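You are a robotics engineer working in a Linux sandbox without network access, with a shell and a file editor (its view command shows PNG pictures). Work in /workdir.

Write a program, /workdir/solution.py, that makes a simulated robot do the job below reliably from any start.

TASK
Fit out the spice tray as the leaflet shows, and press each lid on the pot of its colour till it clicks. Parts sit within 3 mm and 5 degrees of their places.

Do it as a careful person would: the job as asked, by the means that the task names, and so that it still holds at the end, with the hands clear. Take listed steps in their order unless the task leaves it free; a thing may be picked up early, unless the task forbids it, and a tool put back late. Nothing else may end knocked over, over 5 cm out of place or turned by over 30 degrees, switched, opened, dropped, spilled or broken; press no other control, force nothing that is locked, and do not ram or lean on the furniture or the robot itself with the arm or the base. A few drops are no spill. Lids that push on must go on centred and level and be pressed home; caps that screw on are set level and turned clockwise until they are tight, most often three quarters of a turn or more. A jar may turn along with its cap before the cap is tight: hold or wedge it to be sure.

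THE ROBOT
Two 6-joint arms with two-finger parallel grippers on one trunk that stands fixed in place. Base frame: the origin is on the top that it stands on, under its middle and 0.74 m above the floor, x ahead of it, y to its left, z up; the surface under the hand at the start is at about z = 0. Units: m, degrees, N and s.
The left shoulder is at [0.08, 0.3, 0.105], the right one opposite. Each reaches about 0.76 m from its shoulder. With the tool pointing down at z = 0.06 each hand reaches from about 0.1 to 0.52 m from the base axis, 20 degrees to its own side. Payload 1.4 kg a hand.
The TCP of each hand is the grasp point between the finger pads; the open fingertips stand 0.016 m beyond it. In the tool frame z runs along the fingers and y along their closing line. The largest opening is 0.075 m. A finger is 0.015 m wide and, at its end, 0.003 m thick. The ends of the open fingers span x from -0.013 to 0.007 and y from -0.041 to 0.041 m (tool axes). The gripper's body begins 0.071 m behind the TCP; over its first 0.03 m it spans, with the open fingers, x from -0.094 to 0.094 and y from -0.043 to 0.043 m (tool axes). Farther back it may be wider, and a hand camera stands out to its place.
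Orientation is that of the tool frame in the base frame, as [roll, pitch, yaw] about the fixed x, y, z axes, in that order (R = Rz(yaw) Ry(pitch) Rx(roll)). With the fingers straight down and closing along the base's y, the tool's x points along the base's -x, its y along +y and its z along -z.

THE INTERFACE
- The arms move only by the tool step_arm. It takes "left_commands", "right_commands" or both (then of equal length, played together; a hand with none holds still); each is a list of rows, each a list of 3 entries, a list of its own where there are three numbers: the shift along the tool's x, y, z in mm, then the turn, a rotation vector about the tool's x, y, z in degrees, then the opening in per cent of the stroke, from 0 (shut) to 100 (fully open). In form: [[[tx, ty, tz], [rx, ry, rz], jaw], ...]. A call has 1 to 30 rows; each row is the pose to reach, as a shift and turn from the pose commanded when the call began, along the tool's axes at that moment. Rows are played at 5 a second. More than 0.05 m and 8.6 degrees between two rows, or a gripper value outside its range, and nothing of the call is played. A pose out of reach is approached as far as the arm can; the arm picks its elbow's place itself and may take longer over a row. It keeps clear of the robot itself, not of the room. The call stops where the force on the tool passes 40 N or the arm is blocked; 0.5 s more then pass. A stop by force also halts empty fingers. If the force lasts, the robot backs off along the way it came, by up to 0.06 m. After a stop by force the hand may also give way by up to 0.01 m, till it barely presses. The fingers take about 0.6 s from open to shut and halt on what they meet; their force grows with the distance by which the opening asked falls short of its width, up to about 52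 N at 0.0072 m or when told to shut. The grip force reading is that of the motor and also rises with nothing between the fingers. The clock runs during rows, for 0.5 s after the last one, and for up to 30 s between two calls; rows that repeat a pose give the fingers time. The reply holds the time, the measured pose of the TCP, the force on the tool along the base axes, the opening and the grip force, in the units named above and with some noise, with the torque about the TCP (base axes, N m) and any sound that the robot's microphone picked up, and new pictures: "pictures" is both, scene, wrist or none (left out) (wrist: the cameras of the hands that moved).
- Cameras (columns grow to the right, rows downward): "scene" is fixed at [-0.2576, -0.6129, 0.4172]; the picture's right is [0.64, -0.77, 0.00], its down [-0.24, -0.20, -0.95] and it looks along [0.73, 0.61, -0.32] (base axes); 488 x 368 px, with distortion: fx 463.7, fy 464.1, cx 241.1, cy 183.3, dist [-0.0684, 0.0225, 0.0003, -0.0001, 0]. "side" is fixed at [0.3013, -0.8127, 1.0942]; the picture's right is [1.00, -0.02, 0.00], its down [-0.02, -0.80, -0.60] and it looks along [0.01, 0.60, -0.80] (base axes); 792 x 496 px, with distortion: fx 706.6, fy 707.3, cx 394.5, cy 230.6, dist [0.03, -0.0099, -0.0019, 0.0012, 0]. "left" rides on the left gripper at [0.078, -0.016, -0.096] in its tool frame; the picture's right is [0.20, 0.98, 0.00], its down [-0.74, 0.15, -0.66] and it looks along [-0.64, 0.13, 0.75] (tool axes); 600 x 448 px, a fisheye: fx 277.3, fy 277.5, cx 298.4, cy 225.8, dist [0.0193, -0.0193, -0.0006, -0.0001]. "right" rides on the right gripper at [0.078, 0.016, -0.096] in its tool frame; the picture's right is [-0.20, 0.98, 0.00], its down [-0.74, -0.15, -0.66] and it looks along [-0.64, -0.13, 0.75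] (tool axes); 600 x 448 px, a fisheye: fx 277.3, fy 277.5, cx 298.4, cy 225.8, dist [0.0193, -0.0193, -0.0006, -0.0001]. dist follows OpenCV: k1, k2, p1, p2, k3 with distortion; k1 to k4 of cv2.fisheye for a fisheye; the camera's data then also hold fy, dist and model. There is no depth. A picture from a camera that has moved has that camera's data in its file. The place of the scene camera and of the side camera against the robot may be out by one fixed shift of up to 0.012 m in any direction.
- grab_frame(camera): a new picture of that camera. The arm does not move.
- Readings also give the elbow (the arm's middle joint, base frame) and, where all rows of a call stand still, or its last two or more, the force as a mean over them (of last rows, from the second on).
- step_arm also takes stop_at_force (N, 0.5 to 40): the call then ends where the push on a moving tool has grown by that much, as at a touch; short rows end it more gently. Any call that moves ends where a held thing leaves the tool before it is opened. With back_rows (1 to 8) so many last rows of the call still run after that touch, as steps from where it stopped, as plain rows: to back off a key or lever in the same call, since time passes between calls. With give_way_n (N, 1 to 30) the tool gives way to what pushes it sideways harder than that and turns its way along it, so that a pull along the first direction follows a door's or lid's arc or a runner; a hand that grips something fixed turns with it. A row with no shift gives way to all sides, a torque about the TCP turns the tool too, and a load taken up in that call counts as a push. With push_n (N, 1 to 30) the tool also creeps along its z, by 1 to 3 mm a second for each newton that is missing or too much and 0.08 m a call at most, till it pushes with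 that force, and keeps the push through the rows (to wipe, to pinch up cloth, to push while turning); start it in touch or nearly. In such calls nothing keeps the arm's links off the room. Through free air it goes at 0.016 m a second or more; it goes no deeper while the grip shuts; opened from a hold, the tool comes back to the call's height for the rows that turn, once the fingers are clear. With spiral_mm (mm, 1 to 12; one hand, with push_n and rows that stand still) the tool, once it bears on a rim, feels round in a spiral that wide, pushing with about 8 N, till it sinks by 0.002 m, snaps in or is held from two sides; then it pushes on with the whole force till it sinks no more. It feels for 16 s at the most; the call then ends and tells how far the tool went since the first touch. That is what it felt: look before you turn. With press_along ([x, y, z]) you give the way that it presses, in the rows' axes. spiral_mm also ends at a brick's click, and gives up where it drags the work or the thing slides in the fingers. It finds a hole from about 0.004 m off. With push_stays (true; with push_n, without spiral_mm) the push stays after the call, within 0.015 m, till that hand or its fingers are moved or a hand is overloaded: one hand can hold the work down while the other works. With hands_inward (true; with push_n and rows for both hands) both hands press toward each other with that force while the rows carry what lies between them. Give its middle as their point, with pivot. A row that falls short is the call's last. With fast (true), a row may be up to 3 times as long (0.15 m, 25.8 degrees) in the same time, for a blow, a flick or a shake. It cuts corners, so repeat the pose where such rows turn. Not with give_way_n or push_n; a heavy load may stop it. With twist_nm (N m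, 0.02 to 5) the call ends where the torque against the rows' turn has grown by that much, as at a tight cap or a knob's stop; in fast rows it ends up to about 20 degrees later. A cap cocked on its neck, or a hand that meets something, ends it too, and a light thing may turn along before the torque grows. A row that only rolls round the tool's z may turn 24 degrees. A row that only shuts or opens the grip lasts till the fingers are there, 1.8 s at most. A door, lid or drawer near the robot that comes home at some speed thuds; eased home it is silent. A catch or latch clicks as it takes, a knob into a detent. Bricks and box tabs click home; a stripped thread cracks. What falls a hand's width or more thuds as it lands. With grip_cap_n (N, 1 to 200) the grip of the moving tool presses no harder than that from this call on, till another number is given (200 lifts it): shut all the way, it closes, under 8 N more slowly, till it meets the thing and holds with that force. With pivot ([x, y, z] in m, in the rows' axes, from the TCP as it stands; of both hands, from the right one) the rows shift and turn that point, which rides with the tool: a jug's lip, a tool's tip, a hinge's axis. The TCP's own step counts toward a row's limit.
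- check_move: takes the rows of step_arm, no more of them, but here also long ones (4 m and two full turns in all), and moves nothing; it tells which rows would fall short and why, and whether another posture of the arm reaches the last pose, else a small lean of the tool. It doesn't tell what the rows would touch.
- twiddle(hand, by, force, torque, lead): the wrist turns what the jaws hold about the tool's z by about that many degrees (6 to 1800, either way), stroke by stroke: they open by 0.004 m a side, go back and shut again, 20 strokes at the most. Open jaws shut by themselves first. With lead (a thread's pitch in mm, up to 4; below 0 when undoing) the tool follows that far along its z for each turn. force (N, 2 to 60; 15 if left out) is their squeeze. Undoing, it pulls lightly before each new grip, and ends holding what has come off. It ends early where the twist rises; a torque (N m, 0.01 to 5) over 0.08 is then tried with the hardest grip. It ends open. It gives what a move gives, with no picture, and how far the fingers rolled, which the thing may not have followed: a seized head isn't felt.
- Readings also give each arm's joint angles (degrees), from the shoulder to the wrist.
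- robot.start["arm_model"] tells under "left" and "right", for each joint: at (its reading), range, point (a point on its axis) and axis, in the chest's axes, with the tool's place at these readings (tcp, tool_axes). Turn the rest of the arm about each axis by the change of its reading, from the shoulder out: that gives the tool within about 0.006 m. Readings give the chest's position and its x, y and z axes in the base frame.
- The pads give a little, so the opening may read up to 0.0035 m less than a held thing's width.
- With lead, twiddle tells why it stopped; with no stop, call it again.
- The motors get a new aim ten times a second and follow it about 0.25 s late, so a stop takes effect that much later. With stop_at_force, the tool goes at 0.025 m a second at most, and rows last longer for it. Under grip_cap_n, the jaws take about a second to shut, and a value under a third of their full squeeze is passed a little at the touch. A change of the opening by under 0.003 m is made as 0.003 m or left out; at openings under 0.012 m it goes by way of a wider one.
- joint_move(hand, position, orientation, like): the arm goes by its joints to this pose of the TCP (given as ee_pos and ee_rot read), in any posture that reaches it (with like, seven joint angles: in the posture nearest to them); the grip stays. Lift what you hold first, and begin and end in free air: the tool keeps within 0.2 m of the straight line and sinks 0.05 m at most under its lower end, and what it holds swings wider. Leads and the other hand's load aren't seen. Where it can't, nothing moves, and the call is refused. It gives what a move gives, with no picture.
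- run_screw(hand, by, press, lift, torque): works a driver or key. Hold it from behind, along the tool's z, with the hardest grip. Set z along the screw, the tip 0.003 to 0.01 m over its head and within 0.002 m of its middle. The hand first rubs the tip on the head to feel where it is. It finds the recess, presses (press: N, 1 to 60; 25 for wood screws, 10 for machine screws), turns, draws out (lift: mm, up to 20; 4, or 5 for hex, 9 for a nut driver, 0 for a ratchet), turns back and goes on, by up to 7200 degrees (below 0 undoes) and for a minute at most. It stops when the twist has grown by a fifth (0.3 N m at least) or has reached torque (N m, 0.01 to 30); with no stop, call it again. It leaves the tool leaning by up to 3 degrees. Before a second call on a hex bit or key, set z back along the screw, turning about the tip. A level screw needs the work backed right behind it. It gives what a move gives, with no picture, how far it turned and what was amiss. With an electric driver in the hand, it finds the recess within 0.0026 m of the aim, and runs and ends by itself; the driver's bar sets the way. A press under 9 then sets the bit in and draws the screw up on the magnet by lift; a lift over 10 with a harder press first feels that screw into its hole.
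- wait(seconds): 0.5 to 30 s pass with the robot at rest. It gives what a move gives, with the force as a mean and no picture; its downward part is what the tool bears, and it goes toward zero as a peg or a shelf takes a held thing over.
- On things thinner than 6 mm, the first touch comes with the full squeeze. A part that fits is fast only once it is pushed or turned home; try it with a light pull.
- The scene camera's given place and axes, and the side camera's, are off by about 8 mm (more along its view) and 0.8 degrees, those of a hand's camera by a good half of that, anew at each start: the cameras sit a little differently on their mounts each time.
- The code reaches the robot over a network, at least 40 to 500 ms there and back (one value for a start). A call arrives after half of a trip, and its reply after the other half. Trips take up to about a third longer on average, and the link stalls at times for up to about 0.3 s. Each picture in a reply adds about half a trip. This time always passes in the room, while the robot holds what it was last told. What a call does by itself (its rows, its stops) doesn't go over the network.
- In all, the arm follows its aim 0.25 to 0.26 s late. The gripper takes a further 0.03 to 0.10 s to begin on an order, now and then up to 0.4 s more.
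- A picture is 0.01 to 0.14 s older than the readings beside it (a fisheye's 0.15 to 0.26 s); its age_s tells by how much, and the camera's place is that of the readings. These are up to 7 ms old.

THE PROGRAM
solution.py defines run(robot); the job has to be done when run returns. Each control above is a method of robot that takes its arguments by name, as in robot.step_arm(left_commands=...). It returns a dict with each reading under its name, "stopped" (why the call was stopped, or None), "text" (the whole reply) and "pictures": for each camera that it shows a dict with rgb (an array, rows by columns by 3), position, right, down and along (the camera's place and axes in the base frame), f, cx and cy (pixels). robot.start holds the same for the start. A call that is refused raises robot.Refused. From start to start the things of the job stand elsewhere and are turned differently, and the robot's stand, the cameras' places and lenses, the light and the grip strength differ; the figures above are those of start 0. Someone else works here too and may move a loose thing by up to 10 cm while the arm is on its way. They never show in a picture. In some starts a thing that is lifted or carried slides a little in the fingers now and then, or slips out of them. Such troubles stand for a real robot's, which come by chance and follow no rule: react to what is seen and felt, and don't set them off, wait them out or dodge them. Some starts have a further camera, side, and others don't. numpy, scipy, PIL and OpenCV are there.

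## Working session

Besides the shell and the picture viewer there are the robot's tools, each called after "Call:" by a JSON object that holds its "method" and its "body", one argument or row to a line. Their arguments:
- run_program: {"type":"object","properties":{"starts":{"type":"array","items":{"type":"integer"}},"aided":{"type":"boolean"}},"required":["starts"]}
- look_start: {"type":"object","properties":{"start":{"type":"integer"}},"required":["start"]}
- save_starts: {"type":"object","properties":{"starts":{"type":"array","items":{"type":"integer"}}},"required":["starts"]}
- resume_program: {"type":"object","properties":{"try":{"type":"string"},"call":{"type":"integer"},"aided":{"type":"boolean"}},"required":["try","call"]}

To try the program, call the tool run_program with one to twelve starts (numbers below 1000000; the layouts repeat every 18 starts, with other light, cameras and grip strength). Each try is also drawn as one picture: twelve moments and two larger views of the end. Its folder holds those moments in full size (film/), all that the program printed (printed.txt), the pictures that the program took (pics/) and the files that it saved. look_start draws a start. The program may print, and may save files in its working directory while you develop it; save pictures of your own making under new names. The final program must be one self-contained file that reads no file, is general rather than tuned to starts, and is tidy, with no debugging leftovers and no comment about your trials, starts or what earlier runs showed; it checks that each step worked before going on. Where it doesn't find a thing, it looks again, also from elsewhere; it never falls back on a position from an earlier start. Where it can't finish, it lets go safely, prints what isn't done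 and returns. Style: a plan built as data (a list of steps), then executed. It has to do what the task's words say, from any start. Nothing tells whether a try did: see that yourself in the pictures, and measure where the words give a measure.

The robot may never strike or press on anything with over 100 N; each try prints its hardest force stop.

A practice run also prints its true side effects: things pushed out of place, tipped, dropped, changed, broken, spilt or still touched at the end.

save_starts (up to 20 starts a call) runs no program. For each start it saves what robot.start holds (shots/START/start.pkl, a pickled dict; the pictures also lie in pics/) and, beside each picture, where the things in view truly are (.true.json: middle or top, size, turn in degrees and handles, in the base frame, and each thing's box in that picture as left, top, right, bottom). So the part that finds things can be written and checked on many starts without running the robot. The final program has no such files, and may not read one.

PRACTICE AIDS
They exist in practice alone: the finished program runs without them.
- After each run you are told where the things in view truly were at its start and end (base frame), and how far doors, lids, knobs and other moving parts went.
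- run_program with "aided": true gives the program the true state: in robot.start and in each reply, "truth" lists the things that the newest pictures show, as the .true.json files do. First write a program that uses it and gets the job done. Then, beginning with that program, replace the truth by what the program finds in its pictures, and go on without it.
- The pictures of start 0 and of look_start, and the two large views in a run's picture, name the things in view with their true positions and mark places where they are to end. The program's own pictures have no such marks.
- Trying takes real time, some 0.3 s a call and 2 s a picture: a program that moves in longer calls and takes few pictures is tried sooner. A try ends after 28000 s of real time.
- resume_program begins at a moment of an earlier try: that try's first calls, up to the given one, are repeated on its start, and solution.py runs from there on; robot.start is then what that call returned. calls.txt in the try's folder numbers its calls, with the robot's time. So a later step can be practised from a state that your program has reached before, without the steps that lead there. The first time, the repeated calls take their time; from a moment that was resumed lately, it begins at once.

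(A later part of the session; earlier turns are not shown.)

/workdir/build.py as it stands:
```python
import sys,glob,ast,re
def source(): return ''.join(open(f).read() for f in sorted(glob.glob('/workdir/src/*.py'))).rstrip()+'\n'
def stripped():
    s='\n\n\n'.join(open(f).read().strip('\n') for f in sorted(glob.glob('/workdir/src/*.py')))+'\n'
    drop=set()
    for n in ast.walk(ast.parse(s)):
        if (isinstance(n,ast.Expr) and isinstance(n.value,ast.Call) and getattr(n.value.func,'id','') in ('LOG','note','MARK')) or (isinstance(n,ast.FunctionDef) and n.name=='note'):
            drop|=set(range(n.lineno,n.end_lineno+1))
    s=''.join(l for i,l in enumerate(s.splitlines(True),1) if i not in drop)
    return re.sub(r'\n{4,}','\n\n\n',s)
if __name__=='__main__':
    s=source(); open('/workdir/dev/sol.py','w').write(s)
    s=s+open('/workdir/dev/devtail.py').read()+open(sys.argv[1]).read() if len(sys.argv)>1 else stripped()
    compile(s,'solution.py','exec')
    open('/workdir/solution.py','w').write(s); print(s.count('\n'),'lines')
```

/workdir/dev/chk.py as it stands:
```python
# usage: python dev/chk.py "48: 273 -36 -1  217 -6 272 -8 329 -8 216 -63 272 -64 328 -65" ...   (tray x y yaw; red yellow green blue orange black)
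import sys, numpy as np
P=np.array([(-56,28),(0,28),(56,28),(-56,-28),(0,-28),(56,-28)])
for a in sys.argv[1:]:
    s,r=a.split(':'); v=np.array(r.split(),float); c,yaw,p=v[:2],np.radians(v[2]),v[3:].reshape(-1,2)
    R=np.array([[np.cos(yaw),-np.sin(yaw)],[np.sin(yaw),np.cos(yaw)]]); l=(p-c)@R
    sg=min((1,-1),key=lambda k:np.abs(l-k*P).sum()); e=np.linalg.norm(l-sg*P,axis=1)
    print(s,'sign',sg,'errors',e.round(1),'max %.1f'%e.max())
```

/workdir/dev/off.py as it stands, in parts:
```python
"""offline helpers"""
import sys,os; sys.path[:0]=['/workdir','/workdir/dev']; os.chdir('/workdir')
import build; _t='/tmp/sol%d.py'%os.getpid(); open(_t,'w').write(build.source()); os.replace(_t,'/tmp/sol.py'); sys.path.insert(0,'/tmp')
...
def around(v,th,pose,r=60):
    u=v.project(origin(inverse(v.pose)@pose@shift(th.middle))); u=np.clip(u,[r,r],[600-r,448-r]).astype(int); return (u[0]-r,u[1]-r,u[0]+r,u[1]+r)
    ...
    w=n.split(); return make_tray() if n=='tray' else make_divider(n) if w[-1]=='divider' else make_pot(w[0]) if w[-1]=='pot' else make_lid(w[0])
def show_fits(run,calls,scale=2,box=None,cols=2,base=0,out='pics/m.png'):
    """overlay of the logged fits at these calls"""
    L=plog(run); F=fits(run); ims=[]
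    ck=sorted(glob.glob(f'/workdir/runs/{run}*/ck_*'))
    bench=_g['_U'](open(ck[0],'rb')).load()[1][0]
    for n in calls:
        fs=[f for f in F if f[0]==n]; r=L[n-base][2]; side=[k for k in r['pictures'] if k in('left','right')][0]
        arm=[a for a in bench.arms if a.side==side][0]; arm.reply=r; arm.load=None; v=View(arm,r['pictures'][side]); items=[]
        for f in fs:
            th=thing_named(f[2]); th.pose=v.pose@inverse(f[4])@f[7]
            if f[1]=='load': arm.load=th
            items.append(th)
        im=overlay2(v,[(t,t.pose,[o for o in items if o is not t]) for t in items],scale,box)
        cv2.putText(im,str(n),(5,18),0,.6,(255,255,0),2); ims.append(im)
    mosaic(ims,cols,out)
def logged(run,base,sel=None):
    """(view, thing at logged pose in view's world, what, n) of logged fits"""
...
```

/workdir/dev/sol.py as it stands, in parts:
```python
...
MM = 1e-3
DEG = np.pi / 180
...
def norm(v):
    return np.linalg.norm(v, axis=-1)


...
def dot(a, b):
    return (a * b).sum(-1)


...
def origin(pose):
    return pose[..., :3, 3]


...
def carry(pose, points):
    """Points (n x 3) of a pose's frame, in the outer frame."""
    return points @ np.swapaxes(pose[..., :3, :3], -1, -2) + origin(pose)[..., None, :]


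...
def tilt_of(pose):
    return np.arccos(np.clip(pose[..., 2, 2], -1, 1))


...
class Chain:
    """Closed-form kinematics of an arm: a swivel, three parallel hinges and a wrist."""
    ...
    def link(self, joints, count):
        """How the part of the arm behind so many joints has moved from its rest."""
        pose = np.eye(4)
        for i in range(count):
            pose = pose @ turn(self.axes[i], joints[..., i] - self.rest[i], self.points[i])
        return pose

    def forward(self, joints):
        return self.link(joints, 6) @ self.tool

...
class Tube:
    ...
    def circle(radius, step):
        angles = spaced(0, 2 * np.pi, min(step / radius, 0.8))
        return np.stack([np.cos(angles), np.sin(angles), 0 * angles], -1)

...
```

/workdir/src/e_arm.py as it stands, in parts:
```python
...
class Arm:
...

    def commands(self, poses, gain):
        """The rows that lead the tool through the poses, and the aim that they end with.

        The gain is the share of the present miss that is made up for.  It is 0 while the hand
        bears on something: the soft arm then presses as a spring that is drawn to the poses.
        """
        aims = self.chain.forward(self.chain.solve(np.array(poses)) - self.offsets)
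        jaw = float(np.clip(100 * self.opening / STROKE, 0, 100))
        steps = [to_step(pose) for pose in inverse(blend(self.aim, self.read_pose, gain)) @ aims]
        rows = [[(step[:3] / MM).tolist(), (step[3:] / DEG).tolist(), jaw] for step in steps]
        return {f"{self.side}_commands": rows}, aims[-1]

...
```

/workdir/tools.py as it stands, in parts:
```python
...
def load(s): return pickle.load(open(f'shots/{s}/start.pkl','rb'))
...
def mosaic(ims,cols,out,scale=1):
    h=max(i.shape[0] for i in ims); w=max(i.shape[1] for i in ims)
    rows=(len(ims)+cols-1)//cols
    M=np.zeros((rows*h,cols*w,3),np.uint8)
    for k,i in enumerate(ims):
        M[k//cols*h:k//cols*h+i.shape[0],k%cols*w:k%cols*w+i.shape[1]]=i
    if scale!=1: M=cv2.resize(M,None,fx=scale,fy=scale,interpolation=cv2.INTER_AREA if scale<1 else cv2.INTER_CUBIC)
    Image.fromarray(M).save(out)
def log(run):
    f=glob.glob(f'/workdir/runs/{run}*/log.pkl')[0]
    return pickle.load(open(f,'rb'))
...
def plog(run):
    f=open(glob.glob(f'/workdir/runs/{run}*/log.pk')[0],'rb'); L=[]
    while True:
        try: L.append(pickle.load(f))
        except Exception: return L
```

```bash
cd /workdir && python dev/chk.py "111: 405 84 6 347 105 402 111 457 118 352 52 408 57 463 62" "112: 342 -34 -94 374 21 370 -35 367 -92 319 22 314 -32 311 -90" "113: 317 67 -98 350 119 344 62 337 7 297 125 289 70 281 16" "114: 295 -43 170 245 -5 301 -15 354 -26 235 -60 289 -70 344 -80" "115: 331 62 -101 368 112 358 57 348 2 314 122 304 68 293 11" "116: 356 -17 -6 304 17 359 11 415 5 296 -40 353 -46 409 -50" "117: 373 43 -176 315 67 369 71 426 75 319 11 375 14 429 19" "118: 280 -42 3 222 -16 279 -14 332 -11 224 -72 282 -70 336 -66"; n=$(grep -n "checkpoint s16" runs/043_start115/dev.txt | cut -d: -f1); tail -n +$n runs/043_start115/dev.txt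 | grep -v "tray tray" | awk '/checkpoint s17/{exit} {print}' | cut -c1-135 | head -75
```

```text
111 sign 1 errors [1.2 0.8 0.8 1.7 0.8 0.6] max 1.7
112 sign 1 errors [1.1 1.  1.  2.1 0.1 2.3] max 2.3
113 sign 1 errors [2.6 1.3 0.7 1.4 0.9 0.7] max 2.6
114 sign -1 errors [0.8 1.2 1.3 0.9 1.3 1.3] max 1.3
115 sign 1 errors [1.2 0.6 0.4 0.4 0.8 1.4] max 1.4
116 sign 1 errors [0.8 0.2 0.4 1.7 1.2 0.7] max 1.7
117 sign -1 errors [0.2 2.  0.9 0.2 1.1 1.8] max 2.0
118 sign 1 errors [1.1 0.5 2.5 1.8 0.5 1.7] max 2.5
[364 t695] checkpoint s16
[367 t707] find orange lid [213. 391.  20.] tilt 61 [0.38]
[367 t707] plan orange lid None
[369 t0] detour orange lid ('left', np.float64(12.6), 0.014, 0.022)
[370 t713] confirm orange lid l moved [-0.5 -1.3  0.7 21.4  7.2 -2.9] z 13.6 tilt 52.8 [0.76 0.35]
[370 t713] SETBACK the orange lid lies otherwise than it seemed
[374 t719] plan orange lid None
[374 t719] shove left inf [209.26 359.39  31.9 ] [-4.76 72.55  0.  ]
[376 t0] detour orange lid ('left', np.float64(14.6), 0.014, 0.022)
[377 t723] confirm orange lid l moved [  1.4  -2.8  -0.9 -10.3  -2.    0.2] z 13.0 tilt 54.6 [0.92 0.33]
[378 t726] confirm orange lid l moved [ 0.4 -1.2  2.1 10.  17.4 -0.5] z 12.7 tilt 37.4 [0.89 0.3 ]
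[378 t726] SETBACK the orange lid lies otherwise than it seemed
[384 t0] plan orange lid ('left', np.float64(9.4))
[385 t734] confirm orange lid l moved [ -1.9   3.3   0.6   7.8 -30.5  -5.2] z 18.1 tilt 68.6 [0.64 0.35]
[385 t734] SETBACK the orange lid lies otherwise than it seemed
[389 t741] plan orange lid None
[389 t741] shove left inf [241.05 400.09  33.7 ] [-71.31 -14.18   0.  ]
[389 t741] detour orange lid None
[389 t741] SETBACK the orange lid cannot be grasped
[396 t756] find orange lid [213. 392.  20.] tilt 48 [0.39]
[396 t756] plan orange lid None
[396 t756] shove left inf [210.43 361.2   31.76] [-4.76 72.55  0.  ]
[398 t0] detour orange lid ('left', np.float64(9.2), 0.014, 0.022)
[399 t763] confirm orange lid l moved [ 0.2 -1.8 -2.4 -4.8 -3.7  3.5] z 10.9 tilt 51.7 [0.89 0.37]
[400 t765] confirm orange lid l moved [ 1.3 -0.5  3.4 14.6 18.4  0.7] z 12.0 tilt 34.8 [0.71 0.22]
[400 t765] SETBACK the orange lid lies otherwise than it seemed
[404 t771] plan orange lid None
[406 t0] detour orange lid ('left', np.float64(13.7), 0.014, 0.03)
[407 t774] confirm orange lid l moved [ -2.7   1.4  -1.1 -21.3 -21.6   1.3] z 13.7 tilt 55.2 [0.58 0.34]
[407 t774] SETBACK the orange lid lies otherwise than it seemed
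[411 t781] plan orange lid None
[411 t781] shove left inf [209.27 360.29  31.65] [-4.76 72.55  0.  ]
[413 t0] detour orange lid ('left', np.float64(12.3), 0.014, 0.022)
[414 t786] confirm orange lid l moved [ 1.9 -1.6 -1.3  1.3  4.9  2.8] z 11.6 tilt 50.2 [0.87 0.43]
[415 t788] confirm orange lid l moved [-0.1  0.9 -0.1  1.2 -5.3  1.1] z 12.4 tilt 55.5 [0.83 0.24]
[424 t797] grasp miss [-0.89  0.01  2.87  0.07 -1.16 -0.18] width 0.0144 56.5
[425 t798] load orange lid l moved [-0.  0.  0.  0. -0.  0.] z 43.4 tilt 55.3 [0.78]
[425 t798] aside 0.7134569053975721 [205.  60.   0.] 8.537736462515939e-07
[426 t800] load orange lid l moved [-0.2  0.1  0.3 -0.  -0.2 -0. ] z 67.4 tilt 61.4 [0.8]
[431 t804] SETBACK the rows must be a list of 1 to 30 entries
[434 t807] load orange lid l moved [ 0.  -0.1 -0.   0.  -0.   0. ] z 104.3 tilt 61.5 [0.84]
[436 t810] put 0.9839376545019827
[437 t813] load orange lid l moved [  1.8   0.1   0.5  -0.  -25.7  -0. ] z 89.8 tilt 25.7 [0.69]
[437 t813] measure [  7.02  -6.55  44.22  -0.54 -25.79   0.11] F [-0.9  0.1 -0.6]
[438 t818] load orange lid l moved [-1.8 -0.2 -1.1  0.  15.6  0. ] z 74.6 tilt 15.5 [0.64]
[438 t818] measure [-0.04 -0.45 27.96  0.29 15.23 -0.32] F [-2.   0.7 -1.1]
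[438 t818] placed orange pot l moved [ 0. -0. -0.  0. -0.  0.] z 9.7 tilt 0.3 [0.]
[439 t821] load orange lid l moved [ 0.   0.1 -0.  -0.  -0.  -0. ] z 60.3 tilt 0.9 [0.73]
[439 t821] measure [ 1.04 -0.45 14.76 -0.12  0.78  0.67] F [ 0.6  0.3 -0.1]
[442 t825] load orange lid l moved [ 0.  0.  0. -0. -0. -0.] z 54.0 tilt 0.2 [0.72]
[442 t825] measure [ 0.07  0.7   8.38  0.04 -0.02 -0.11] F [ 0.2 -0.3  0.1]
[443 t827] press 2 [ 0.6 -0.7  4.8] False [ 1.06 -0.57 -3.43  0.01 -0.43 -0.07]
[444 t828] load orange lid l moved [ 0.  0.  0. -0. -0. -0.] z 49.0 tilt 0.3 [0.73]
[444 t828] measure [ 0.52 -0.2   3.79 -0.07 -0.28  0.08] F [ 0.8 -0.8  3.8]
[449 t833] load orange lid l moved [-0.2 -0.1 -0.1  0.   9.3  0. ] z 52.9 tilt 9.2 [0.75]
[449 t833] measure [-2.02 -0.56  7.15 -0.1   9.07 -0.17] F [ 0.4  0.2 -0.6]
[456 t841] load orange lid l moved [ 0.   0.1  0.  -0.  -0.  -0. ] z 54.1 tilt 0.1 [0.67]
[456 t841] measure [ 0.29  0.29  8.49 -0.11 -0.1   0.25] F [-0.1  0.2 -0.6]
[457 t843] press 2 [ 0.  -0.2  3.9] False [ 0.28  0.2  -5.49  0.23 -0.32  0.02]
[458 t844] load orange lid l moved [ 0.  0. -0. -0.  0. -0.] z 51.0 tilt 0.3 [0.65]
[458 t844] measure [ 4.69  0.54  5.81 -0.25 -0.32  0.34] F [1.6 0.4 3.3]
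[463 t850] load orange lid l moved [ 0.  0.  0. -0.  0. -0.] z 52.2 tilt 0.2 [0.69]
[463 t850] measure [-0.21 -0.52  6.39 -0.   -0.12 -0.2 ] F [-0.6 -0.5 -0.6]
[464 t852] press 2 [-0.3  1.1  4.9] False [ 2.33 -0.86 -4.93  0.5   0.18  0.15]
[465 t853] load orange lid l moved [-0.1 -0.  -0.2 -0.  -1.1 -0. ] z 50.9 tilt 0.8 [0.71]
[465 t853] measure [ 5.52 -1.17  6.   -0.43 -0.77  0.04] F [ 0.1 -0.7  4.2]
[469 t858] load orange lid l moved [0. 0. 0. 0. 0. 0.] z 51.9 tilt 0.6 [0.7]
[469 t858] measure [ 0.69  0.21  6.    0.25 -0.57 -0.06] F [0.6 0.  0.9]
[471 t860] load orange lid l moved [-0. -0.  0.  0.  0.  0.] z 53.2 tilt 0.2 [0.72]
[471 t860] measure [-0.9  -0.04  7.26 -0.05  0.01 -0.03] F [ 1.6 -0.4 -0.2]
[472 t862] press 2 [0.5 0.3 4.7] False [ 2.61  0.48 -4.01  0.47  0.25 -0.14]
[473 t864] load orange lid l moved [-0. -0.  0.  0.  0.  0.] z 50.6 tilt 0.5 [0.53]
[473 t864] measure [-5.01  1.02  5.48 -0.38  0.36  0.24] F [ 1.  -0.2  3.9]
[478 t869] load orange lid l moved [0. 0. 0. 0. 0. 0.] z 54.0 tilt 0.2 [0.75]
[478 t869] measure [ 0.59 -0.77  8.37 -0.19 -0.38 -0.09] F [-0.4 -0.4 -0.6]
```

```bash
cd /workdir && cat > /tmp/t.py <<'EOF'
import sys,re; sys.path.insert(0,'/workdir/dev')
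from off import *
def show(run,a,b):
    L=plog(run)
    for i in range(a,b+1):
        n,kw,r=L[i]; side=[k for k in kw if k.endswith('commands')]
        t=r['text']; t=t.split('clock')[0].replace('\n',' ')[:330]
        s=side[0][:-9] if side else ''
        print(i,n,s,len(kw[side[0]]) if side else '',r.get(s+'_ee_pos'),r.get(s+'_joint angles'),t)
show('043_start115',425,429)
EOF
python /tmp/t.py; n=$(grep -n "checkpoint s15" runs/043_start116/dev.txt | cut -d: -f1); tail -n +$n runs/043_start116/dev.txt | grep -v "tray tray" | awk '/checkpoint s16/{exit} {print}' | cut -c1-135 | head -34
```

```text
425 step_arm left 4 [0.1994, 0.3886, 0.0646] [-45.6, -44.8, 0.0, 148.3, 51.1, 66.5, -45.3] 
426 step_arm left 26 [0.1988, 0.3883, 0.0862] [-45.8, -54.6, 0.0, 148.3, 52.6, 66.4, -45.4] 
427 step_arm left 26 [0.1986, 0.3887, 0.0861] [-46.0, -54.6, 0.0, 148.3, 52.6, 66.3, -45.5] 
428 step_arm left 26 [0.1986, 0.3887, 0.0862] [-46.0, -54.6, 0.0, 148.3, 52.6, 66.3, -45.5] 
429 step_arm left 26 [0.1986, 0.3887, 0.0862] [-46.0, -54.6, 0.0, 148.3, 52.6, 66.3, -45.5] 
[339 t627] checkpoint s15
[342 t636] find black lid [211. 189.  22.] tilt 56 [0.52]
[344 t0] plan black lid ('left', np.float64(4.6))
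[345 t642] confirm black lid l moved [ 1.  -0.8 -1.8  0.5  1.2  1.9] z 14.0 tilt 55.3 [0.72 0.46]
[346 t644] confirm black lid l moved [ 0.7 -0.6 -1.3 -5.3 -0.5  2. ] z 12.8 tilt 55.8 [0.73 0.46]
[347 t646] SETBACK the hand does not get to the black lid
[352 t0] veto left 5.414220749609462
[354 t0] plan black lid ('left', np.float64(5.6))
[355 t652] confirm black lid l moved [ 0.8 -0.6  0.4  0.3 -0.2  0.3] z 13.2 tilt 56.0 [0.78 0.46]
[356 t653] confirm black lid l moved [-0.2  1.1 -0.3  0.   0.4  0. ] z 12.9 tilt 55.6 [0.79 0.46]
[361 t657] SETBACK the rows must be a list of 1 to 30 entries
[367 t0] plan black lid ('left', np.float64(6.7))
[368 t663] confirm black lid l moved [ 0.1 -0.  -0.   0.   0.2  0. ] z 12.8 tilt 55.4 [0.8  0.47]
[369 t664] confirm black lid l moved [ 0.  -0.1 -0.   0.1  0.1  0.1] z 12.8 tilt 55.3 [0.79 0.46]
[374 t669] SETBACK the rows must be a list of 1 to 30 entries
[380 t0] plan black lid ('left', np.float64(6.7))
[381 t675] confirm black lid l moved [ 0.1 -0.   0.2 -0.   0.1 -0. ] z 13.0 tilt 55.2 [0.8  0.46]
[382 t676] confirm black lid l moved [-0.1  0.   0.1  0.  -0.   0. ] z 13.0 tilt 55.2 [0.79 0.46]
[383 t677] SETBACK the hand does not get to the black lid
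[390 t0] plan black lid ('right', np.float64(7.5))
[391 t691] confirm black lid r moved [-2.7  0.1  5.6  1.   0.6  0.9] z 18.6 tilt 54.6 [0.87 0.42]
[392 t694] confirm black lid r moved [ 1.6 -0.6  0.2 -6.1  0.7 -0.1] z 18.7 tilt 53.9 [0.84 0.42]
[400 t702] grasp miss [-1.29  0.02  1.62  0.13 -0.19 -0.15] width 0.0144 50.3
[401 t704] load black lid r moved [ 0.9  0.   0.9 -0.   0.7 -0. ] z 40.7 tilt 53.7 [0.92]
[401 t704] put 1.9821799767428918
[402 t708] load black lid r moved [ 0. -0. -0.  0.  0.  0.] z 88.2 tilt 0.8 [0.71]
[402 t708] measure [ 3.08  3.34 45.11  0.89 -0.45 -0.67] F [-0.8  0.9 -0.4]
[403 t709] load black lid r moved [ 0.5  0.1 -0.6 -0.  -0.2 -0. ] z 72.6 tilt 0.7 [0.73]
[403 t709] measure [ 2.59  1.44 29.5   0.3  -0.5  -0.34] F [ 0.7 -0.2 -0.2]
[403 t709] placed black pot r moved [ 0.  0. -0.  0.  0. -0.] z 6.1 tilt 0.6 [0.]
[404 t711] load black lid r moved [ 0.  -0.1  0.   0.   0.   0. ] z 59.2 tilt 0.6 [0.69]
[404 t711] measure [ 0.99  0.17 16.01  0.01  0.    0.04] F [0.1 0.1 0. ]
[406 t714] load black lid r moved [-0.3  0.1 -0.7 -0.   6.1 -0. ] z 51.9 tilt 5.9 [0.72]
[406 t714] measure [-0.94 -0.41  9.11  0.22  6.07  0.12] F [-0.1  0.4 -0.7]
```

```bash
cd /workdir && cat > /tmp/t.py <<'EOF'
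import sys,re; sys.path.insert(0,'/workdir/dev')
from off import *
def show(run,a,b):
    L=plog(run)
    for i in range(a,b+1):
        n,kw,r=L[i]; side=[k for k in kw if k.endswith('commands')]
        t=' / '.join(l for l in r['text'].split('\n') if not re.match(r'(left|right|chest|clock)',l))[:420]
        s=side[0][:-9] if side else ''
        print(i,n,s,len(kw[side[0]]) if side else '',r.get(s+'_ee_pos'),r.get(s+'_joint angles'),r.get(s+'_contact_force'),t)
show('043_start115',426,427); show('043_start115',431,436); print(); show('043_start116',344,347);  show('043_start116',355,358)
print(plog('043_start116')[0][2]['arm_model']['left']['range'])
EOF
python /tmp/t.py
```

```text
426 step_arm left 26 [0.1988, 0.3883, 0.0862] [-45.8, -54.6, 0.0, 148.3, 52.6, 66.4, -45.4] [0.2, 0.3, -0.6] 
427 step_arm left 26 [0.1986, 0.3887, 0.0861] [-46.0, -54.6, 0.0, 148.3, 52.6, 66.3, -45.5] [1.1, -0.7, -0.9] 
431 step_arm left 26 [0.1986, 0.3887, 0.0863] [-46.0, -54.6, 0.0, 148.3, 52.6, 66.3, -45.5] [0.2, -0.8, -0.3] 
432 step_arm left 2 [0.1986, 0.3887, 0.0863] [-46.0, -54.6, 0.0, 148.2, 52.6, 66.3, -45.5] [0.2, 0.4, -0.6] 
433 step_arm left 2 [0.1986, 0.3887, 0.0863] [-46.0, -54.6, 0.0, 148.2, 52.6, 66.3, -45.5] [-0.4, 0.3, 0.8] 
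434 step_arm left 3 [0.1948, 0.3893, 0.123] [-48.0, -52.6, 0.0, 139.4, 60.2, 65.1, -47.3] [0.1, -0.1, -0.4] 
435 step_arm right 2 [0.2563, -0.3878, 0.2014] [-22.6, -18.1, 0.0, 101.9, 76.4, 91.4, -2.1] [-0.1, -0.1, 1.0] 
436 step_arm right 3 [0.2563, -0.3878, 0.2014] [-22.6, -18.1, 0.0, 101.9, 76.4, 91.4, -2.1] [0.1, -0.9, -0.1] 

344 check_move left 1 None None None 
345 step_arm left 18 [0.1758, 0.2068, 0.1398] [55.2, -50.6, 0.0, 133.8, 64.2, 101.1, -13.3] [0.4, 0.5, 0.6] 
346 step_arm left 10 [0.1758, 0.2068, 0.1398] [55.2, -50.6, 0.0, 133.8, 64.2, 101.1, -13.3] [-0.2, 0.1, 0.6] 
347 step_arm left 26 [0.1758, 0.2068, 0.1397] [55.2, -50.6, 0.0, 133.8, 64.2, 101.1, -13.3] [-0.1, -0.1, 0.3] 
355 step_arm left 16 [0.1753, 0.2066, 0.14] [55.9, -50.9, 0.0, 133.9, 64.2, 101.8, -12.5] [1.0, -0.3, 0.3] 
356 step_arm left 11 [0.1758, 0.2073, 0.1401] [55.5, -51.0, 0.0, 133.9, 64.2, 101.5, -12.9] [0.4, 0.2, -0.4] 
357 step_arm left 26 [0.1758, 0.2073, 0.1401] [55.5, -51.0, 0.0, 133.9, 64.2, 101.5, -12.9] [0.3, -0.3, -0.6] 
358 step_arm left 26 [0.1758, 0.2073, 0.1401] [55.5, -51.0, 0.0, 133.9, 64.2, 101.5, -12.9] [-0.3, -0.2, 0.5] 
[[-148.0, 173.0], [-88.0, 118.0], [0.0, 0.0], [2.0, 175.0], [-88.0, 88.0], [2.0, 178.0], [-118.0, 118.0]]
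```

```bash
cd /workdir && cat > /tmp/t.py <<'EOF'
import sys,re; sys.path.insert(0,'/workdir/dev')
from off import *
L=plog('043_start115'); print(L[426][2]['text'][:900]); print('-----')
L=plog('043_start116'); print(L[343][2]['text'][:600]); print(L[344][2]['text'][:600]); print('-----'); t=L[345][2]['text']; print(t[:700]); print(L[347][2]['text'][:500])
EOF
python /tmp/t.py
```

```text
clock: 799.8
left_ee_pos: [0.1988, 0.3883, 0.0862]
left_ee_rot: [168.0, 38.9, 168.8]
left_contact_force: [0.2, 0.3, -0.6]
left_ft_torque: [0.02, -0.03, -0.03]
left_gripper_width: 0.0141
left_grip_force: 57.1
left_joint angles: [-45.8, -54.6, 0.0, 148.3, 52.6, 66.4, -45.4]
left_elbow: [-0.0759, 0.16, 0.2581]
left hand out of reach, approached as far as the arm can: row 2 (row 2: the arm would meet the robot's body; short by 0.018 m and 7.0 degrees)
right_ee_pos: [0.2571, -0.3887, 0.2009]
right_ee_rot: [-177.9, 19.8, 159.7]
right_contact_force: [0.6, 1.0, -0.1]
right_ft_torque: [-0.01, 0.01, 0.01]
right_gripper_width: 0.0486
right_grip_force: 0.0
right_joint angles: [-22.7, -18.0, 0.0, 101.9, 76.2, 91.3, -2.2]
right_elbow: [0.0031, -0.276, 0.3559]
left joints allow a turn about the tool's z of: [70.0, 0.0]
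chest position: [-0.0001, -0.0, 0.105]
chest axes: [[1.0, 0.0, 0.0], [0.0, 1.0, 0.0]
-----
left hand would fall short: row 1 (row 1: the arm would meet the robot's body; short by 0.069 m and 62.0 degrees; another posture of the arm reaches the last pose)
left hand would fall short: row 1 (row 1: the arm would meet the robot's body; short by 0.049 m and 62.0 degrees; another posture of the arm reaches the last pose)
-----
clock: 641.7
left_ee_pos: [0.1758, 0.2068, 0.1398]
left_ee_rot: [161.2, 29.1, 109.8]
left_contact_force: [0.4, 0.5, 0.6]
left_ft_torque: [-0.02, 0.0, -0.03]
left_gripper_width: 0.03
left_grip_force: 0.1
left_joint angles: [55.2, -50.6, 0.0, 133.8, 64.2, 101.1, -13.3]
left_elbow: [-0.0449, 0.4508, 0.2729]
left hand out of reach, approached as far as the arm can: row 6 (row 6: the arm would meet the robot's body; short by 0.002 m and 5.0 degrees)
right_ee_pos: [0.2753, -0.3921, 0.2055]
right_ee_rot: [178.8, 23.7, 154.3]
right_contact_force: [-0.1, -0.1, -0.7]
right_ft_torque: [0.02, 0.01, 0.01]
right_gripper_width: 0.0195
right_grip_force: 0.1
right_joint angles: [-23.8, -17.5, 0.0, 101.2, 72.
clock: 645.7
left_ee_pos: [0.1758, 0.2068, 0.1397]
left_ee_rot: [161.2, 29.1, 109.8]
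left_contact_force: [-0.1, -0.1, 0.3]
left_ft_torque: [-0.05, 0.0, 0.01]
left_gripper_width: 0.03
left_grip_force: 0.0
left_joint angles: [55.2, -50.6, 0.0, 133.8, 64.2, 101.1, -13.3]
left_elbow: [-0.0449, 0.4508, 0.2729]
left hand out of reach, approached as far as the arm can: row 1 (row 1: the arm would meet the robot's body; short by 0.005 m and 2.0 degrees)
right_ee_pos: [0.2753, -0.3921, 0.2055]
right_ee_r
```

```bash
cd /workdir && cat > dev/t_body.py <<'EOF'
import sys,glob,pickle,re
import numpy as np
k=int(sys.argv[1]); rows=[]
for f in sorted(glob.glob('/workdir/runs/0[234]*/log.pk'))[k::2]:
    fh=open(f,'rb'); i=-1; run=f.split('/')[3]
    while True:
        try: n,kw,r=pickle.load(fh)
        except Exception: break
        i+=1
        if n!='step_arm': continue
        for s in ('left','right'):
            if s+'_commands' in kw:
                why=[l for l in r['text'].split('\n') if l.startswith(s+' hand out of reach')]
                rows.append((run,i,s,r[s+'_joint angles'],r[s+'_elbow'],r[s+'_ee_pos'],why[0] if why else ''))
pickle.dump(rows,open('/tmp/body%d.pk'%k,'wb'))
EOF
time (python dev/t_body.py 0 & python dev/t_body.py 1; wait); cat > /tmp/t.py <<'EOF'
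import pickle,re,collections,numpy as np
R=pickle.load(open('/tmp/body0.pk','rb'))+pickle.load(open('/tmp/body1.pk','rb'))
print(len(R)); print(collections.Counter(re.sub(r'[\d.]+','N',r[6].split('(')[-1].split(';')[0]) for r in R if r[6]).most_common())
seen=set()
for r in R:
    if 'body' in r[6] or 'itself' in r[6] or 'meet' in r[6]:
        key=(r[0],r[2],tuple(np.round(np.array(r[3][:2])/3)))
        if key in seen: continue
        seen.add(key); print(r[0][:3],r[0][9:],r[1],r[2][0],[round(x) for x in r[3]],[round(x*1000) for x in r[4]],[round(x*1000) for x in r[5]],re.sub('.*would meet ','',r[6])[:60])
EOF
python /tmp/t.py
```

```text
28101
[("row N: the arm would meet the robot's body", 203), ('row N: the arm would meet the other arm', 19), ('N is at the shoulder)', 11)]
025 41 159 r [43, -38, 0, 134, 61, 93, 1] [-43, -397, 314] [182, -196, 108] the robot's body; short by 0.004 m and 6.0 degrees)
025 41 161 l [87, 46, 0, 45, 77, 119, -5] [71, 89, 287] [168, -153, 119] the other arm; short by 0.011 m and 1.0 degrees)
025 41 162 l [87, 46, 0, 46, 76, 119, -5] [71, 89, 287] [168, -154, 115] the other arm; short by 0.023 m and 2.0 degrees)
025 41 166 l [85, 50, 0, 52, 69, 118, -9] [77, 80, 276] [180, -160, 66] the other arm; short by 0.006 m and 0.0 degrees)
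026 43 299 l [-77, -86, 0, 154, 66, 43, -101] [4, 63, 125] [178, 399, 121] the robot's body; short by 0.007 m and 1.0 degrees)
026 43 300 l [-63, -85, 0, 156, 62, 54, -89] [-50, 83, 128] [180, 397, 103] the robot's body; short by 0.004 m and 1.0 degrees)
026 43 303 l [-67, -84, 0, 156, 61, 51, -80] [-35, 77, 130] [179, 397, 102] the robot's body; short by 0.011 m and 3.0 degrees)
026 43 308 l [-70, -45, 0, 152, 58, 49, -68] [2, 145, 293] [178, 394, 53] the robot's body; short by 0.02 m and 2.0 degrees)
026 43 320 l [-68, -79, 0, 144, 65, 53, -62] [-31, 79, 155] [170, 387, 152] the robot's body; short by 0.003 m and 4.0 degrees)
026 43 325 l [-65, -29, 0, 149, 51, 49, -52] [14, 201, 335] [194, 392, 40] the robot's body; short by 0.008 m and 3.0 degrees)
026 43 340 l [-64, -34, 0, 150, 51, 50, -54] [3, 184, 323] [194, 391, 45] the robot's body; short by 0.001 m and 7.0 degrees)
026 43 344 l [-61, -48, 0, 154, 51, 53, -58] [-26, 146, 281] [192, 390, 52] the robot's body; short by 0.005 m and 8.0 degrees)
029 55 254 r [29, -44, 0, 134, 66, 89, 2] [-83, -379, 295] [182, -229, 119] the robot's body; short by 0.001 m and 4.0 degrees)
030 67 111 l [87, 44, 0, 57, 67, 118, 92] [71, 97, 295] [128, -205, 71] the other arm; short by 0.008 m and 1.0 degrees)
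030 67 118 r [44, -48, 0, 135, 72, 88, 8] [-67, -421, 283] [132, -213, 116] the robot's body; short by 0.001 m and 4.0 degrees)
030 67 128 r [43, -47, 0, 135, 72, 87, 8] [-66, -418, 285] [132, -212, 114] the robot's body; short by 0.002 m and 4.0 degrees)
030 71 153 l [79, -39, 0, 140, 44, 103, -4] [32, 445, 309] [138, 107, 103] the robot's body; short by 0.003 m and 4.0 degrees)
030 71 237 r [81, 20, 0, 103, 18, 50, -55] [78, -190, 353] [57, 175, 75] the robot's body; short by 0.014 m and 2.0 degrees)
030 71 243 l [55, -39, 0, 132, 80, 87, 26] [-24, 420, 310] [88, 211, 115] the robot's body; short by 0.026 m and 6.0 degrees)
030 71 244 l [76, -39, 0, 132, 81, 89, 4] [24, 443, 309] [74, 220, 112] the robot's body; short by 0.002 m and 8.0 degrees)
030 71 396 l [60, -21, 0, 146, 44, 127, 32] [23, 365, 351] [210, 198, 35] the robot's body; short by 0.003 m and 0.0 degrees)
030 71 455 l [4, -38, 0, 134, 65, 89, 1] [-81, 310, 314] [206, 287, 108] the robot's body; short by 0.002 m and 7.0 degrees)
032 87 129 l [88, 45, 0, 64, 68, 110, -30] [69, 92, 291] [156, -126, 42] the robot's body; short by 0.006 m and 1.0 degrees)
032 87 422 l [31, -36, 0, 134, 61, 87, -1] [-57, 370, 318] [194, 212, 106] the robot's body; short by 0.002 m and 7.0 degrees)
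032 87 448 l [32, -36, 0, 133, 62, 88, -2] [-55, 373, 318] [194, 210, 107] the robot's body; short by 0.001 m and 4.0 degrees)
033 57 187 r [21, -35, 0, 136, 62, 90, 4] [-64, -347, 320] [202, -244, 95] the robot's body; short by 0.003 m and 7.0 degrees)
036 90 126 r [32, -61, 0, 145, 44, 89, -27] [-119, -412, 232] [231, -214, 137] the robot's body; short by 0.008 m and 9.0 degrees)
036 90 233 l [64, -37, 0, 157, 10, 78, -10] [-1, 426, 315] [146, 56, 59] the robot's body; short by 0.012 m and 3.0 degrees)
036 97 276 r [43, -39, 0, 140, 44, 90, 0] [-47, -398, 311] [211, -160, 97] the robot's body; short by 0.003 m and 6.0 degrees)
036 97 439 l [25, -36, 0, 134, 58, 89, -3] [-64, 358, 318] [216, 227, 106] the robot's body; short by 0.002 m and 6.0 degrees)
036 97 589 l [5, -36, 0, 133, 62, 89, -3] [-73, 311, 320] [221, 286, 108] the robot's body; short by 0.002 m and 7.0 degrees)
039 102 46 l [-55, -50, 0, 134, 69, 90, 4] [-44, 150, 275] [134, 402, 126] the robot's body; short by 0.003 m and 6.0 degrees)
039 102 274 l [-58, -36, 0, 135, 57, 89, -1] [-13, 184, 317] [152, 446, 102] the robot's body; short by 0.003 m and 8.0 degrees)
039 102 304 l [-55, -45, 0, 133, 65, 90, -1] [-36, 164, 292] [144, 420, 125] the robot's body; short by 0.004 m and 7.0 degrees)
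040 53 447 l [4, -32, 0, 133, 62, 89, -1] [-59, 309, 329] [219, 286, 96] the robot's body; short by 0.003 m and 6.0 degrees)
040 78 228 l [46, -40, 0, 156, 20, 60, -15] [-43, 407, 308] [160, 90, 59] the robot's body; short by 0.011 m and 3.0 degrees)
040 78 356 l [20, -36, 0, 135, 60, 91, 2] [-66, 346, 319] [214, 244, 99] the robot's body; short by 0.002 m and 7.0 degrees)
042 105 373 l [33, -34, 0, 134, 58, 88, -2] [-47, 369, 324] [201, 205, 98] the robot's body; short by 0.001 m and 3.0 degrees)
042 107 396 l [35, -37, 0, 134, 64, 91, 2] [-53, 379, 317] [184, 213, 104] the robot's body; short by 0.002 m and 6.0 degrees)
042 107 462 l [7, -34, 0, 133, 65, 90, -2] [-67, 315, 324] [210, 284, 104] the robot's body; short by 0.003 m and 7.0 degrees)
043 111 169 r [20, -42, 0, 135, 66, 90, 4] [-86, -353, 302] [188, -249, 109] the robot's body; short by 0.001 m and 3.0 degrees)
043 115 416 l [-46, -44, 0, 155, 43, 66, -45] [-53, 184, 296] [200, 389, 34] the robot's body; short by 0.003 m and 1.0 degrees)
043 115 426 l [-46, -55, 0, 148, 53, 66, -45] [-76, 160, 258] [199, 388, 86] the robot's body; short by 0.018 m and 7.0 degrees)
043 117 356 l [24, -45, 0, 152, 47, 95, 24] [-94, 367, 291] [202, 235, 44] the robot's body; short by 0.005 m and 0.0 degrees)
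043 117 363 l [7, -85, 0, 156, 54, 82, 27] [-181, 331, 127] [194, 240, 96] the robot's body; short by 0.004 m and 1.0 degrees)
026 42 95 r [23, -40, 0, 134, 65, 91, 2] [-78, -360, 307] [193, -245, 111] the robot's body; short by 0.003 m and 7.0 degrees)
026 46 324 l [-32, -30, 0, 145, 57, 64, -48] [-36, 239, 332] [200, 336, 45] the robot's body; short by 0.009 m and 0.0 degrees)
026 46 335 l [-32, -50, 0, 138, 66, 65, -42] [-95, 203, 274] [198, 336, 118] the robot's body; short by 0.008 m and 6.0 degrees)
026 46 336 l [-31, -58, 0, 138, 65, 66, -40] [-115, 194, 244] [196, 335, 134] the robot's body; short by 0.011 m and 7.0 degrees)
029 48 178 r [26, -44, 0, 134, 72, 89, 3] [-88, -372, 293] [159, -245, 114] the robot's body; short by 0.002 m and 4.0 degrees)
029 54 215 r [17, -35, 0, 133, 64, 89, -2] [-67, -338, 321] [207, -254, 106] the robot's body; short by 0.001 m and 3.0 degrees)
030 69 109 r [-24, -11, 0, 136, 67, 83, -29] [32, -288, 364] [168, -348, 47] the robot's body; short by 0.009 m and 0.0 degrees)
030 69 137 r [-25, -10, 0, 137, 66, 82, -31] [37, -289, 365] [165, -350, 40] the robot's body; short by 0.012 m and 0.0 degrees)
030 69 151 r [-27, -8, 0, 137, 66, 81, -32] [44, -292, 366] [165, -348, 35] the robot's body; short by 0.007 m and 0.0 degrees)
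030 69 422 r [86, 51, 0, 41, 78, 133, 80] [74, -74, 270] [174, 198, 98] the other arm; short by 0.008 m and 0.0 degrees)
030 69 423 r [86, 53, 0, 44, 73, 133, 78] [78, -69, 263] [183, 201, 68] the other arm; short by 0.018 m and 1.0 degrees)
030 69 434 r [87, 48, 0, 44, 69, 135, 47] [71, -84, 281] [180, 199, 118] the other arm; short by 0.002 m and 3.0 degrees)
032 85 133 l [46, -47, 0, 141, 53, 108, -20] [-60, 427, 284] [223, 226, 117] the robot's body; short by 0.003 m and 9.0 degrees)
032 89 400 l [31, -36, 0, 135, 62, 89, 2] [-56, 369, 319] [191, 218, 99] the robot's body; short by 0.003 m and 8.0 degrees)
032 89 486 l [5, -34, 0, 133, 64, 90, 0] [-68, 312, 324] [211, 285, 102] the robot's body; short by 0.002 m and 5.0 degrees)
033 60 224 l [47, -45, 0, 158, 20, 61, -13] [-54, 423, 290] [158, 90, 72] the robot's body; short by 0.024 m and 7.0 degrees)
033 60 326 l [21, -36, 0, 135, 59, 91, 3] [-66, 349, 319] [214, 243, 98] the robot's body; short by 0.002 m and 6.0 degrees)
033 62 324 l [31, -38, 0, 134, 61, 87, 0] [-63, 374, 312] [192, 210, 108] the robot's body; short by 0.003 m and 7.0 degrees)
033 62 332 l [35, -37, 0, 134, 61, 87, -1] [-55, 380, 315] [188, 202, 109] the robot's body; short by 0.002 m and 5.0 degrees)
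036 102 283 r [24, -50, 0, 136, 73, 88, 6] [-105, -374, 276] [149, -251, 110] the robot's body; short by 0.001 m and 3.0 degrees)
036 93 183 r [20, -37, 0, 134, 65, 90, 1] [-70, -348, 316] [197, -248, 105] the robot's body; short by 0.002 m and 6.0 degrees)
040 72 114 r [31, -51, 0, 147, 43, 88, -28] [-98, -394, 272] [235, -214, 99] the robot's body; short by 0.007 m and 9.0 degrees)
040 75 178 r [20, -37, 0, 134, 65, 90, 2] [-70, -348, 316] [195, -247, 104] the robot's body; short by 0.003 m and 7.0 degrees)
042 104 228 r [7, -47, 0, 136, 76, 90, 6] [-112, -320, 285] [151, -284, 107] the robot's body; short by 0.002 m and 4.0 degrees)
042 104 239 r [36, -49, 0, 136, 77, 90, 7] [-83, -406, 280] [125, -243, 109] the robot's body; short by 0.002 m and 5.0 degrees)
043 112 186 l [87, 45, 0, 65, 64, 137, 79] [72, 94, 292] [179, -166, 46] the robot's body; short by 0.008 m and 1.0 degrees)
043 114 215 r [85, 48, 0, 75, 47, 143, -99] [80, -86, 283] [264, 172, 68] the other arm; short by 0.004 m and 0.0 degrees)
043 114 223 l [30, -41, 0, 140, 48, 91, 5] [-73, 377, 304] [225, 203, 100] the robot's body; short by 0.003 m and 7.0 degrees)
043 114 348 l [21, -38, 0, 135, 62, 91, 3] [-73, 351, 313] [205, 245, 105] the robot's body; short by 0.002 m and 7.0 degrees)
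043 116 345 l [55, -51, 0, 134, 64, 101, -13] [-45, 451, 273] [176, 207, 140] the robot's body; short by 0.002 m and 5.0 degrees)
043 116 355 l [56, -51, 0, 134, 64, 102, -12] [-44, 453, 272] [175, 207, 140] the robot's body; short by 0.012 m and 6.0 degrees)
real	0m26.103s
user	0m1.940s
sys	0m3.745s
```

```bash
cd /workdir && cat > /tmp/t.py <<'EOF'
import sys; sys.path.insert(0,'/workdir/dev')
from off import *
import pickle
R=pickle.load(open('/tmp/body0.pk','rb'))+pickle.load(open('/tmp/body1.pk','rb'))
st=pickle.load(open('runs/043_start116/log.pk','rb'))[2]
ch={s:Chain(st,s) for s in ('left','right')}
print(ch['left'].points/MM, ch['left'].rest/DEG)
def seg(P,a,b):
    t=np.clip(dot(P-a,b-a)/dot(b-a,b-a),0,1); return norm(P-a-t[...,None]*(b-a))
out=[]
for s in ch:
    c=ch[s]; rr=[r for r in R if r[2]==s]; J=np.radians([np.delete(r[3],2) for r in rr]); T=c.forward(J)
    cam=np.array([78,16 if s=='right' else -16,-96])*MM
    P=carry(T,cam[None])[:,0]
    E=carry(c.link(J,2),c.points[2][None])[:,0]; S=carry(c.link(J,1),c.points[1][None])[:,0]
    for r,p,e,sh,j,t in zip(rr,P,E,S,J,T):
        out.append((r,norm((p-c.base)[:2])/MM,p[2]/MM,seg(p,sh,e)/MM,norm(origin(t)[:2]-c.base[:2])/MM,e,p))
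pickle.dump(out,open('/tmp/feat.pk','wb'))
im=np.full((600,1200,3),255,np.uint8)
for flag in (0,1):
  for r,rad,z,du,tr,e,p in out:
    if ('body' in r[6])==flag:
        col=(0,0,255) if flag else (200,140,60)
        cv2.circle(im,(int(rad*3),int(600-z*2)),3 if flag else 1,col,-1)
        cv2.circle(im,(600+int(du*3),int(600-z*2)),3 if flag else 1,col,-1)
for k in range(0,200,20):
    for o in (0,600): cv2.putText(im,str(k),(o+k*3,595),0,.4,(0,0,0)); cv2.line(im,(o+k*3,0),(o+k*3,580),(220,220,220))
for k in range(0,300,40): cv2.putText(im,str(k),(0,600-2*k),0,.4,(0,0,0))
cv2.imwrite('pics/m.png',im)
EOF
python /tmp/t.py
```

```text
[[ 60.1  300.3   64.1 ]
 [ 80.1  300.18 105.  ]
 [194.5  299.49 343.  ]
 [446.6  297.98 350.5 ]
 [445.12 297.99 276.51]
 [445.12 297.99 276.51]] [ 0.34 25.67 76.38 79.12 89.84  0.38]
```

View /workdir/pics/m.png

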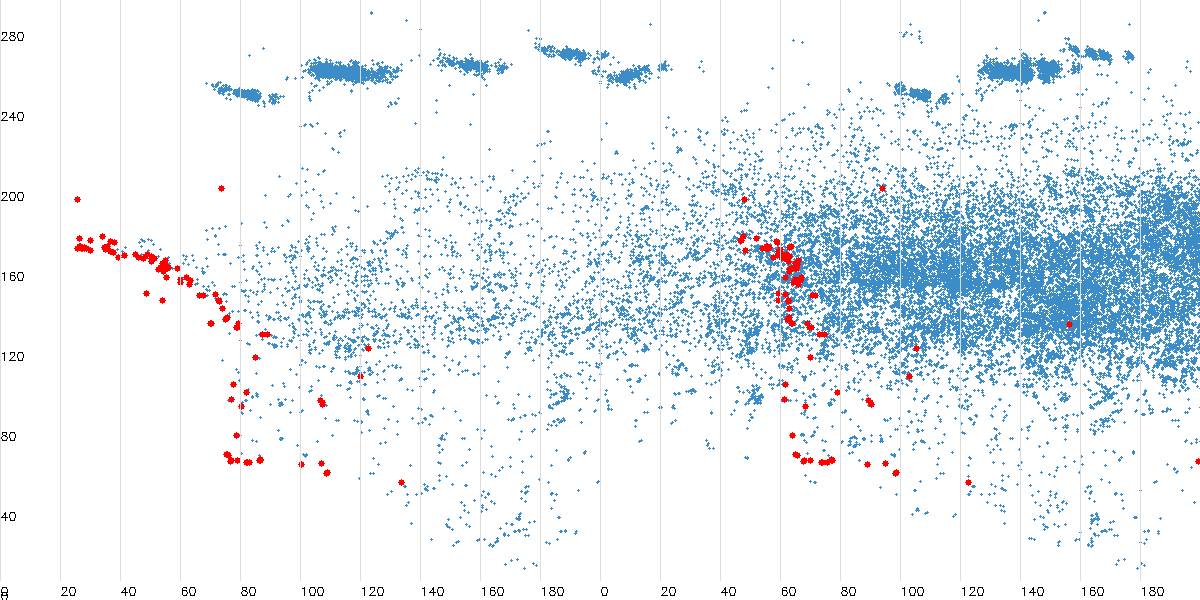

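```bash
cd /workdir && cat > /tmp/t.py <<'EOF'
import sys; sys.path.insert(0,'/workdir/dev')
from off import *
ims=[]
for v,th,what,n in logged('043_start115',0,lambda f:f[1]=='confirm' and f[2]=='orange lid' and f[0]<420):
    b=around(v,th,th.pose,70); im=overlay2(v,[(th,th.pose,[])],3,b); 
    l=cv2.resize(cv2.merge([v.likeness[m][b[1]:b[3],b[0]:b[2]] for m in ('orange','wood','tray')]),(210,210))
    im[:105,:105]=cv2.resize(l,(105,105)); cv2.putText(im,'%d tilt %.0f'%(n,tilt_of(th.pose)/DEG),(120,18),0,.6,(255,255,0),2); ims.append(im)
mosaic(ims[:8],4,'pics/m.png')
EOF
python /tmp/t.py
```

```text
(no output)
```

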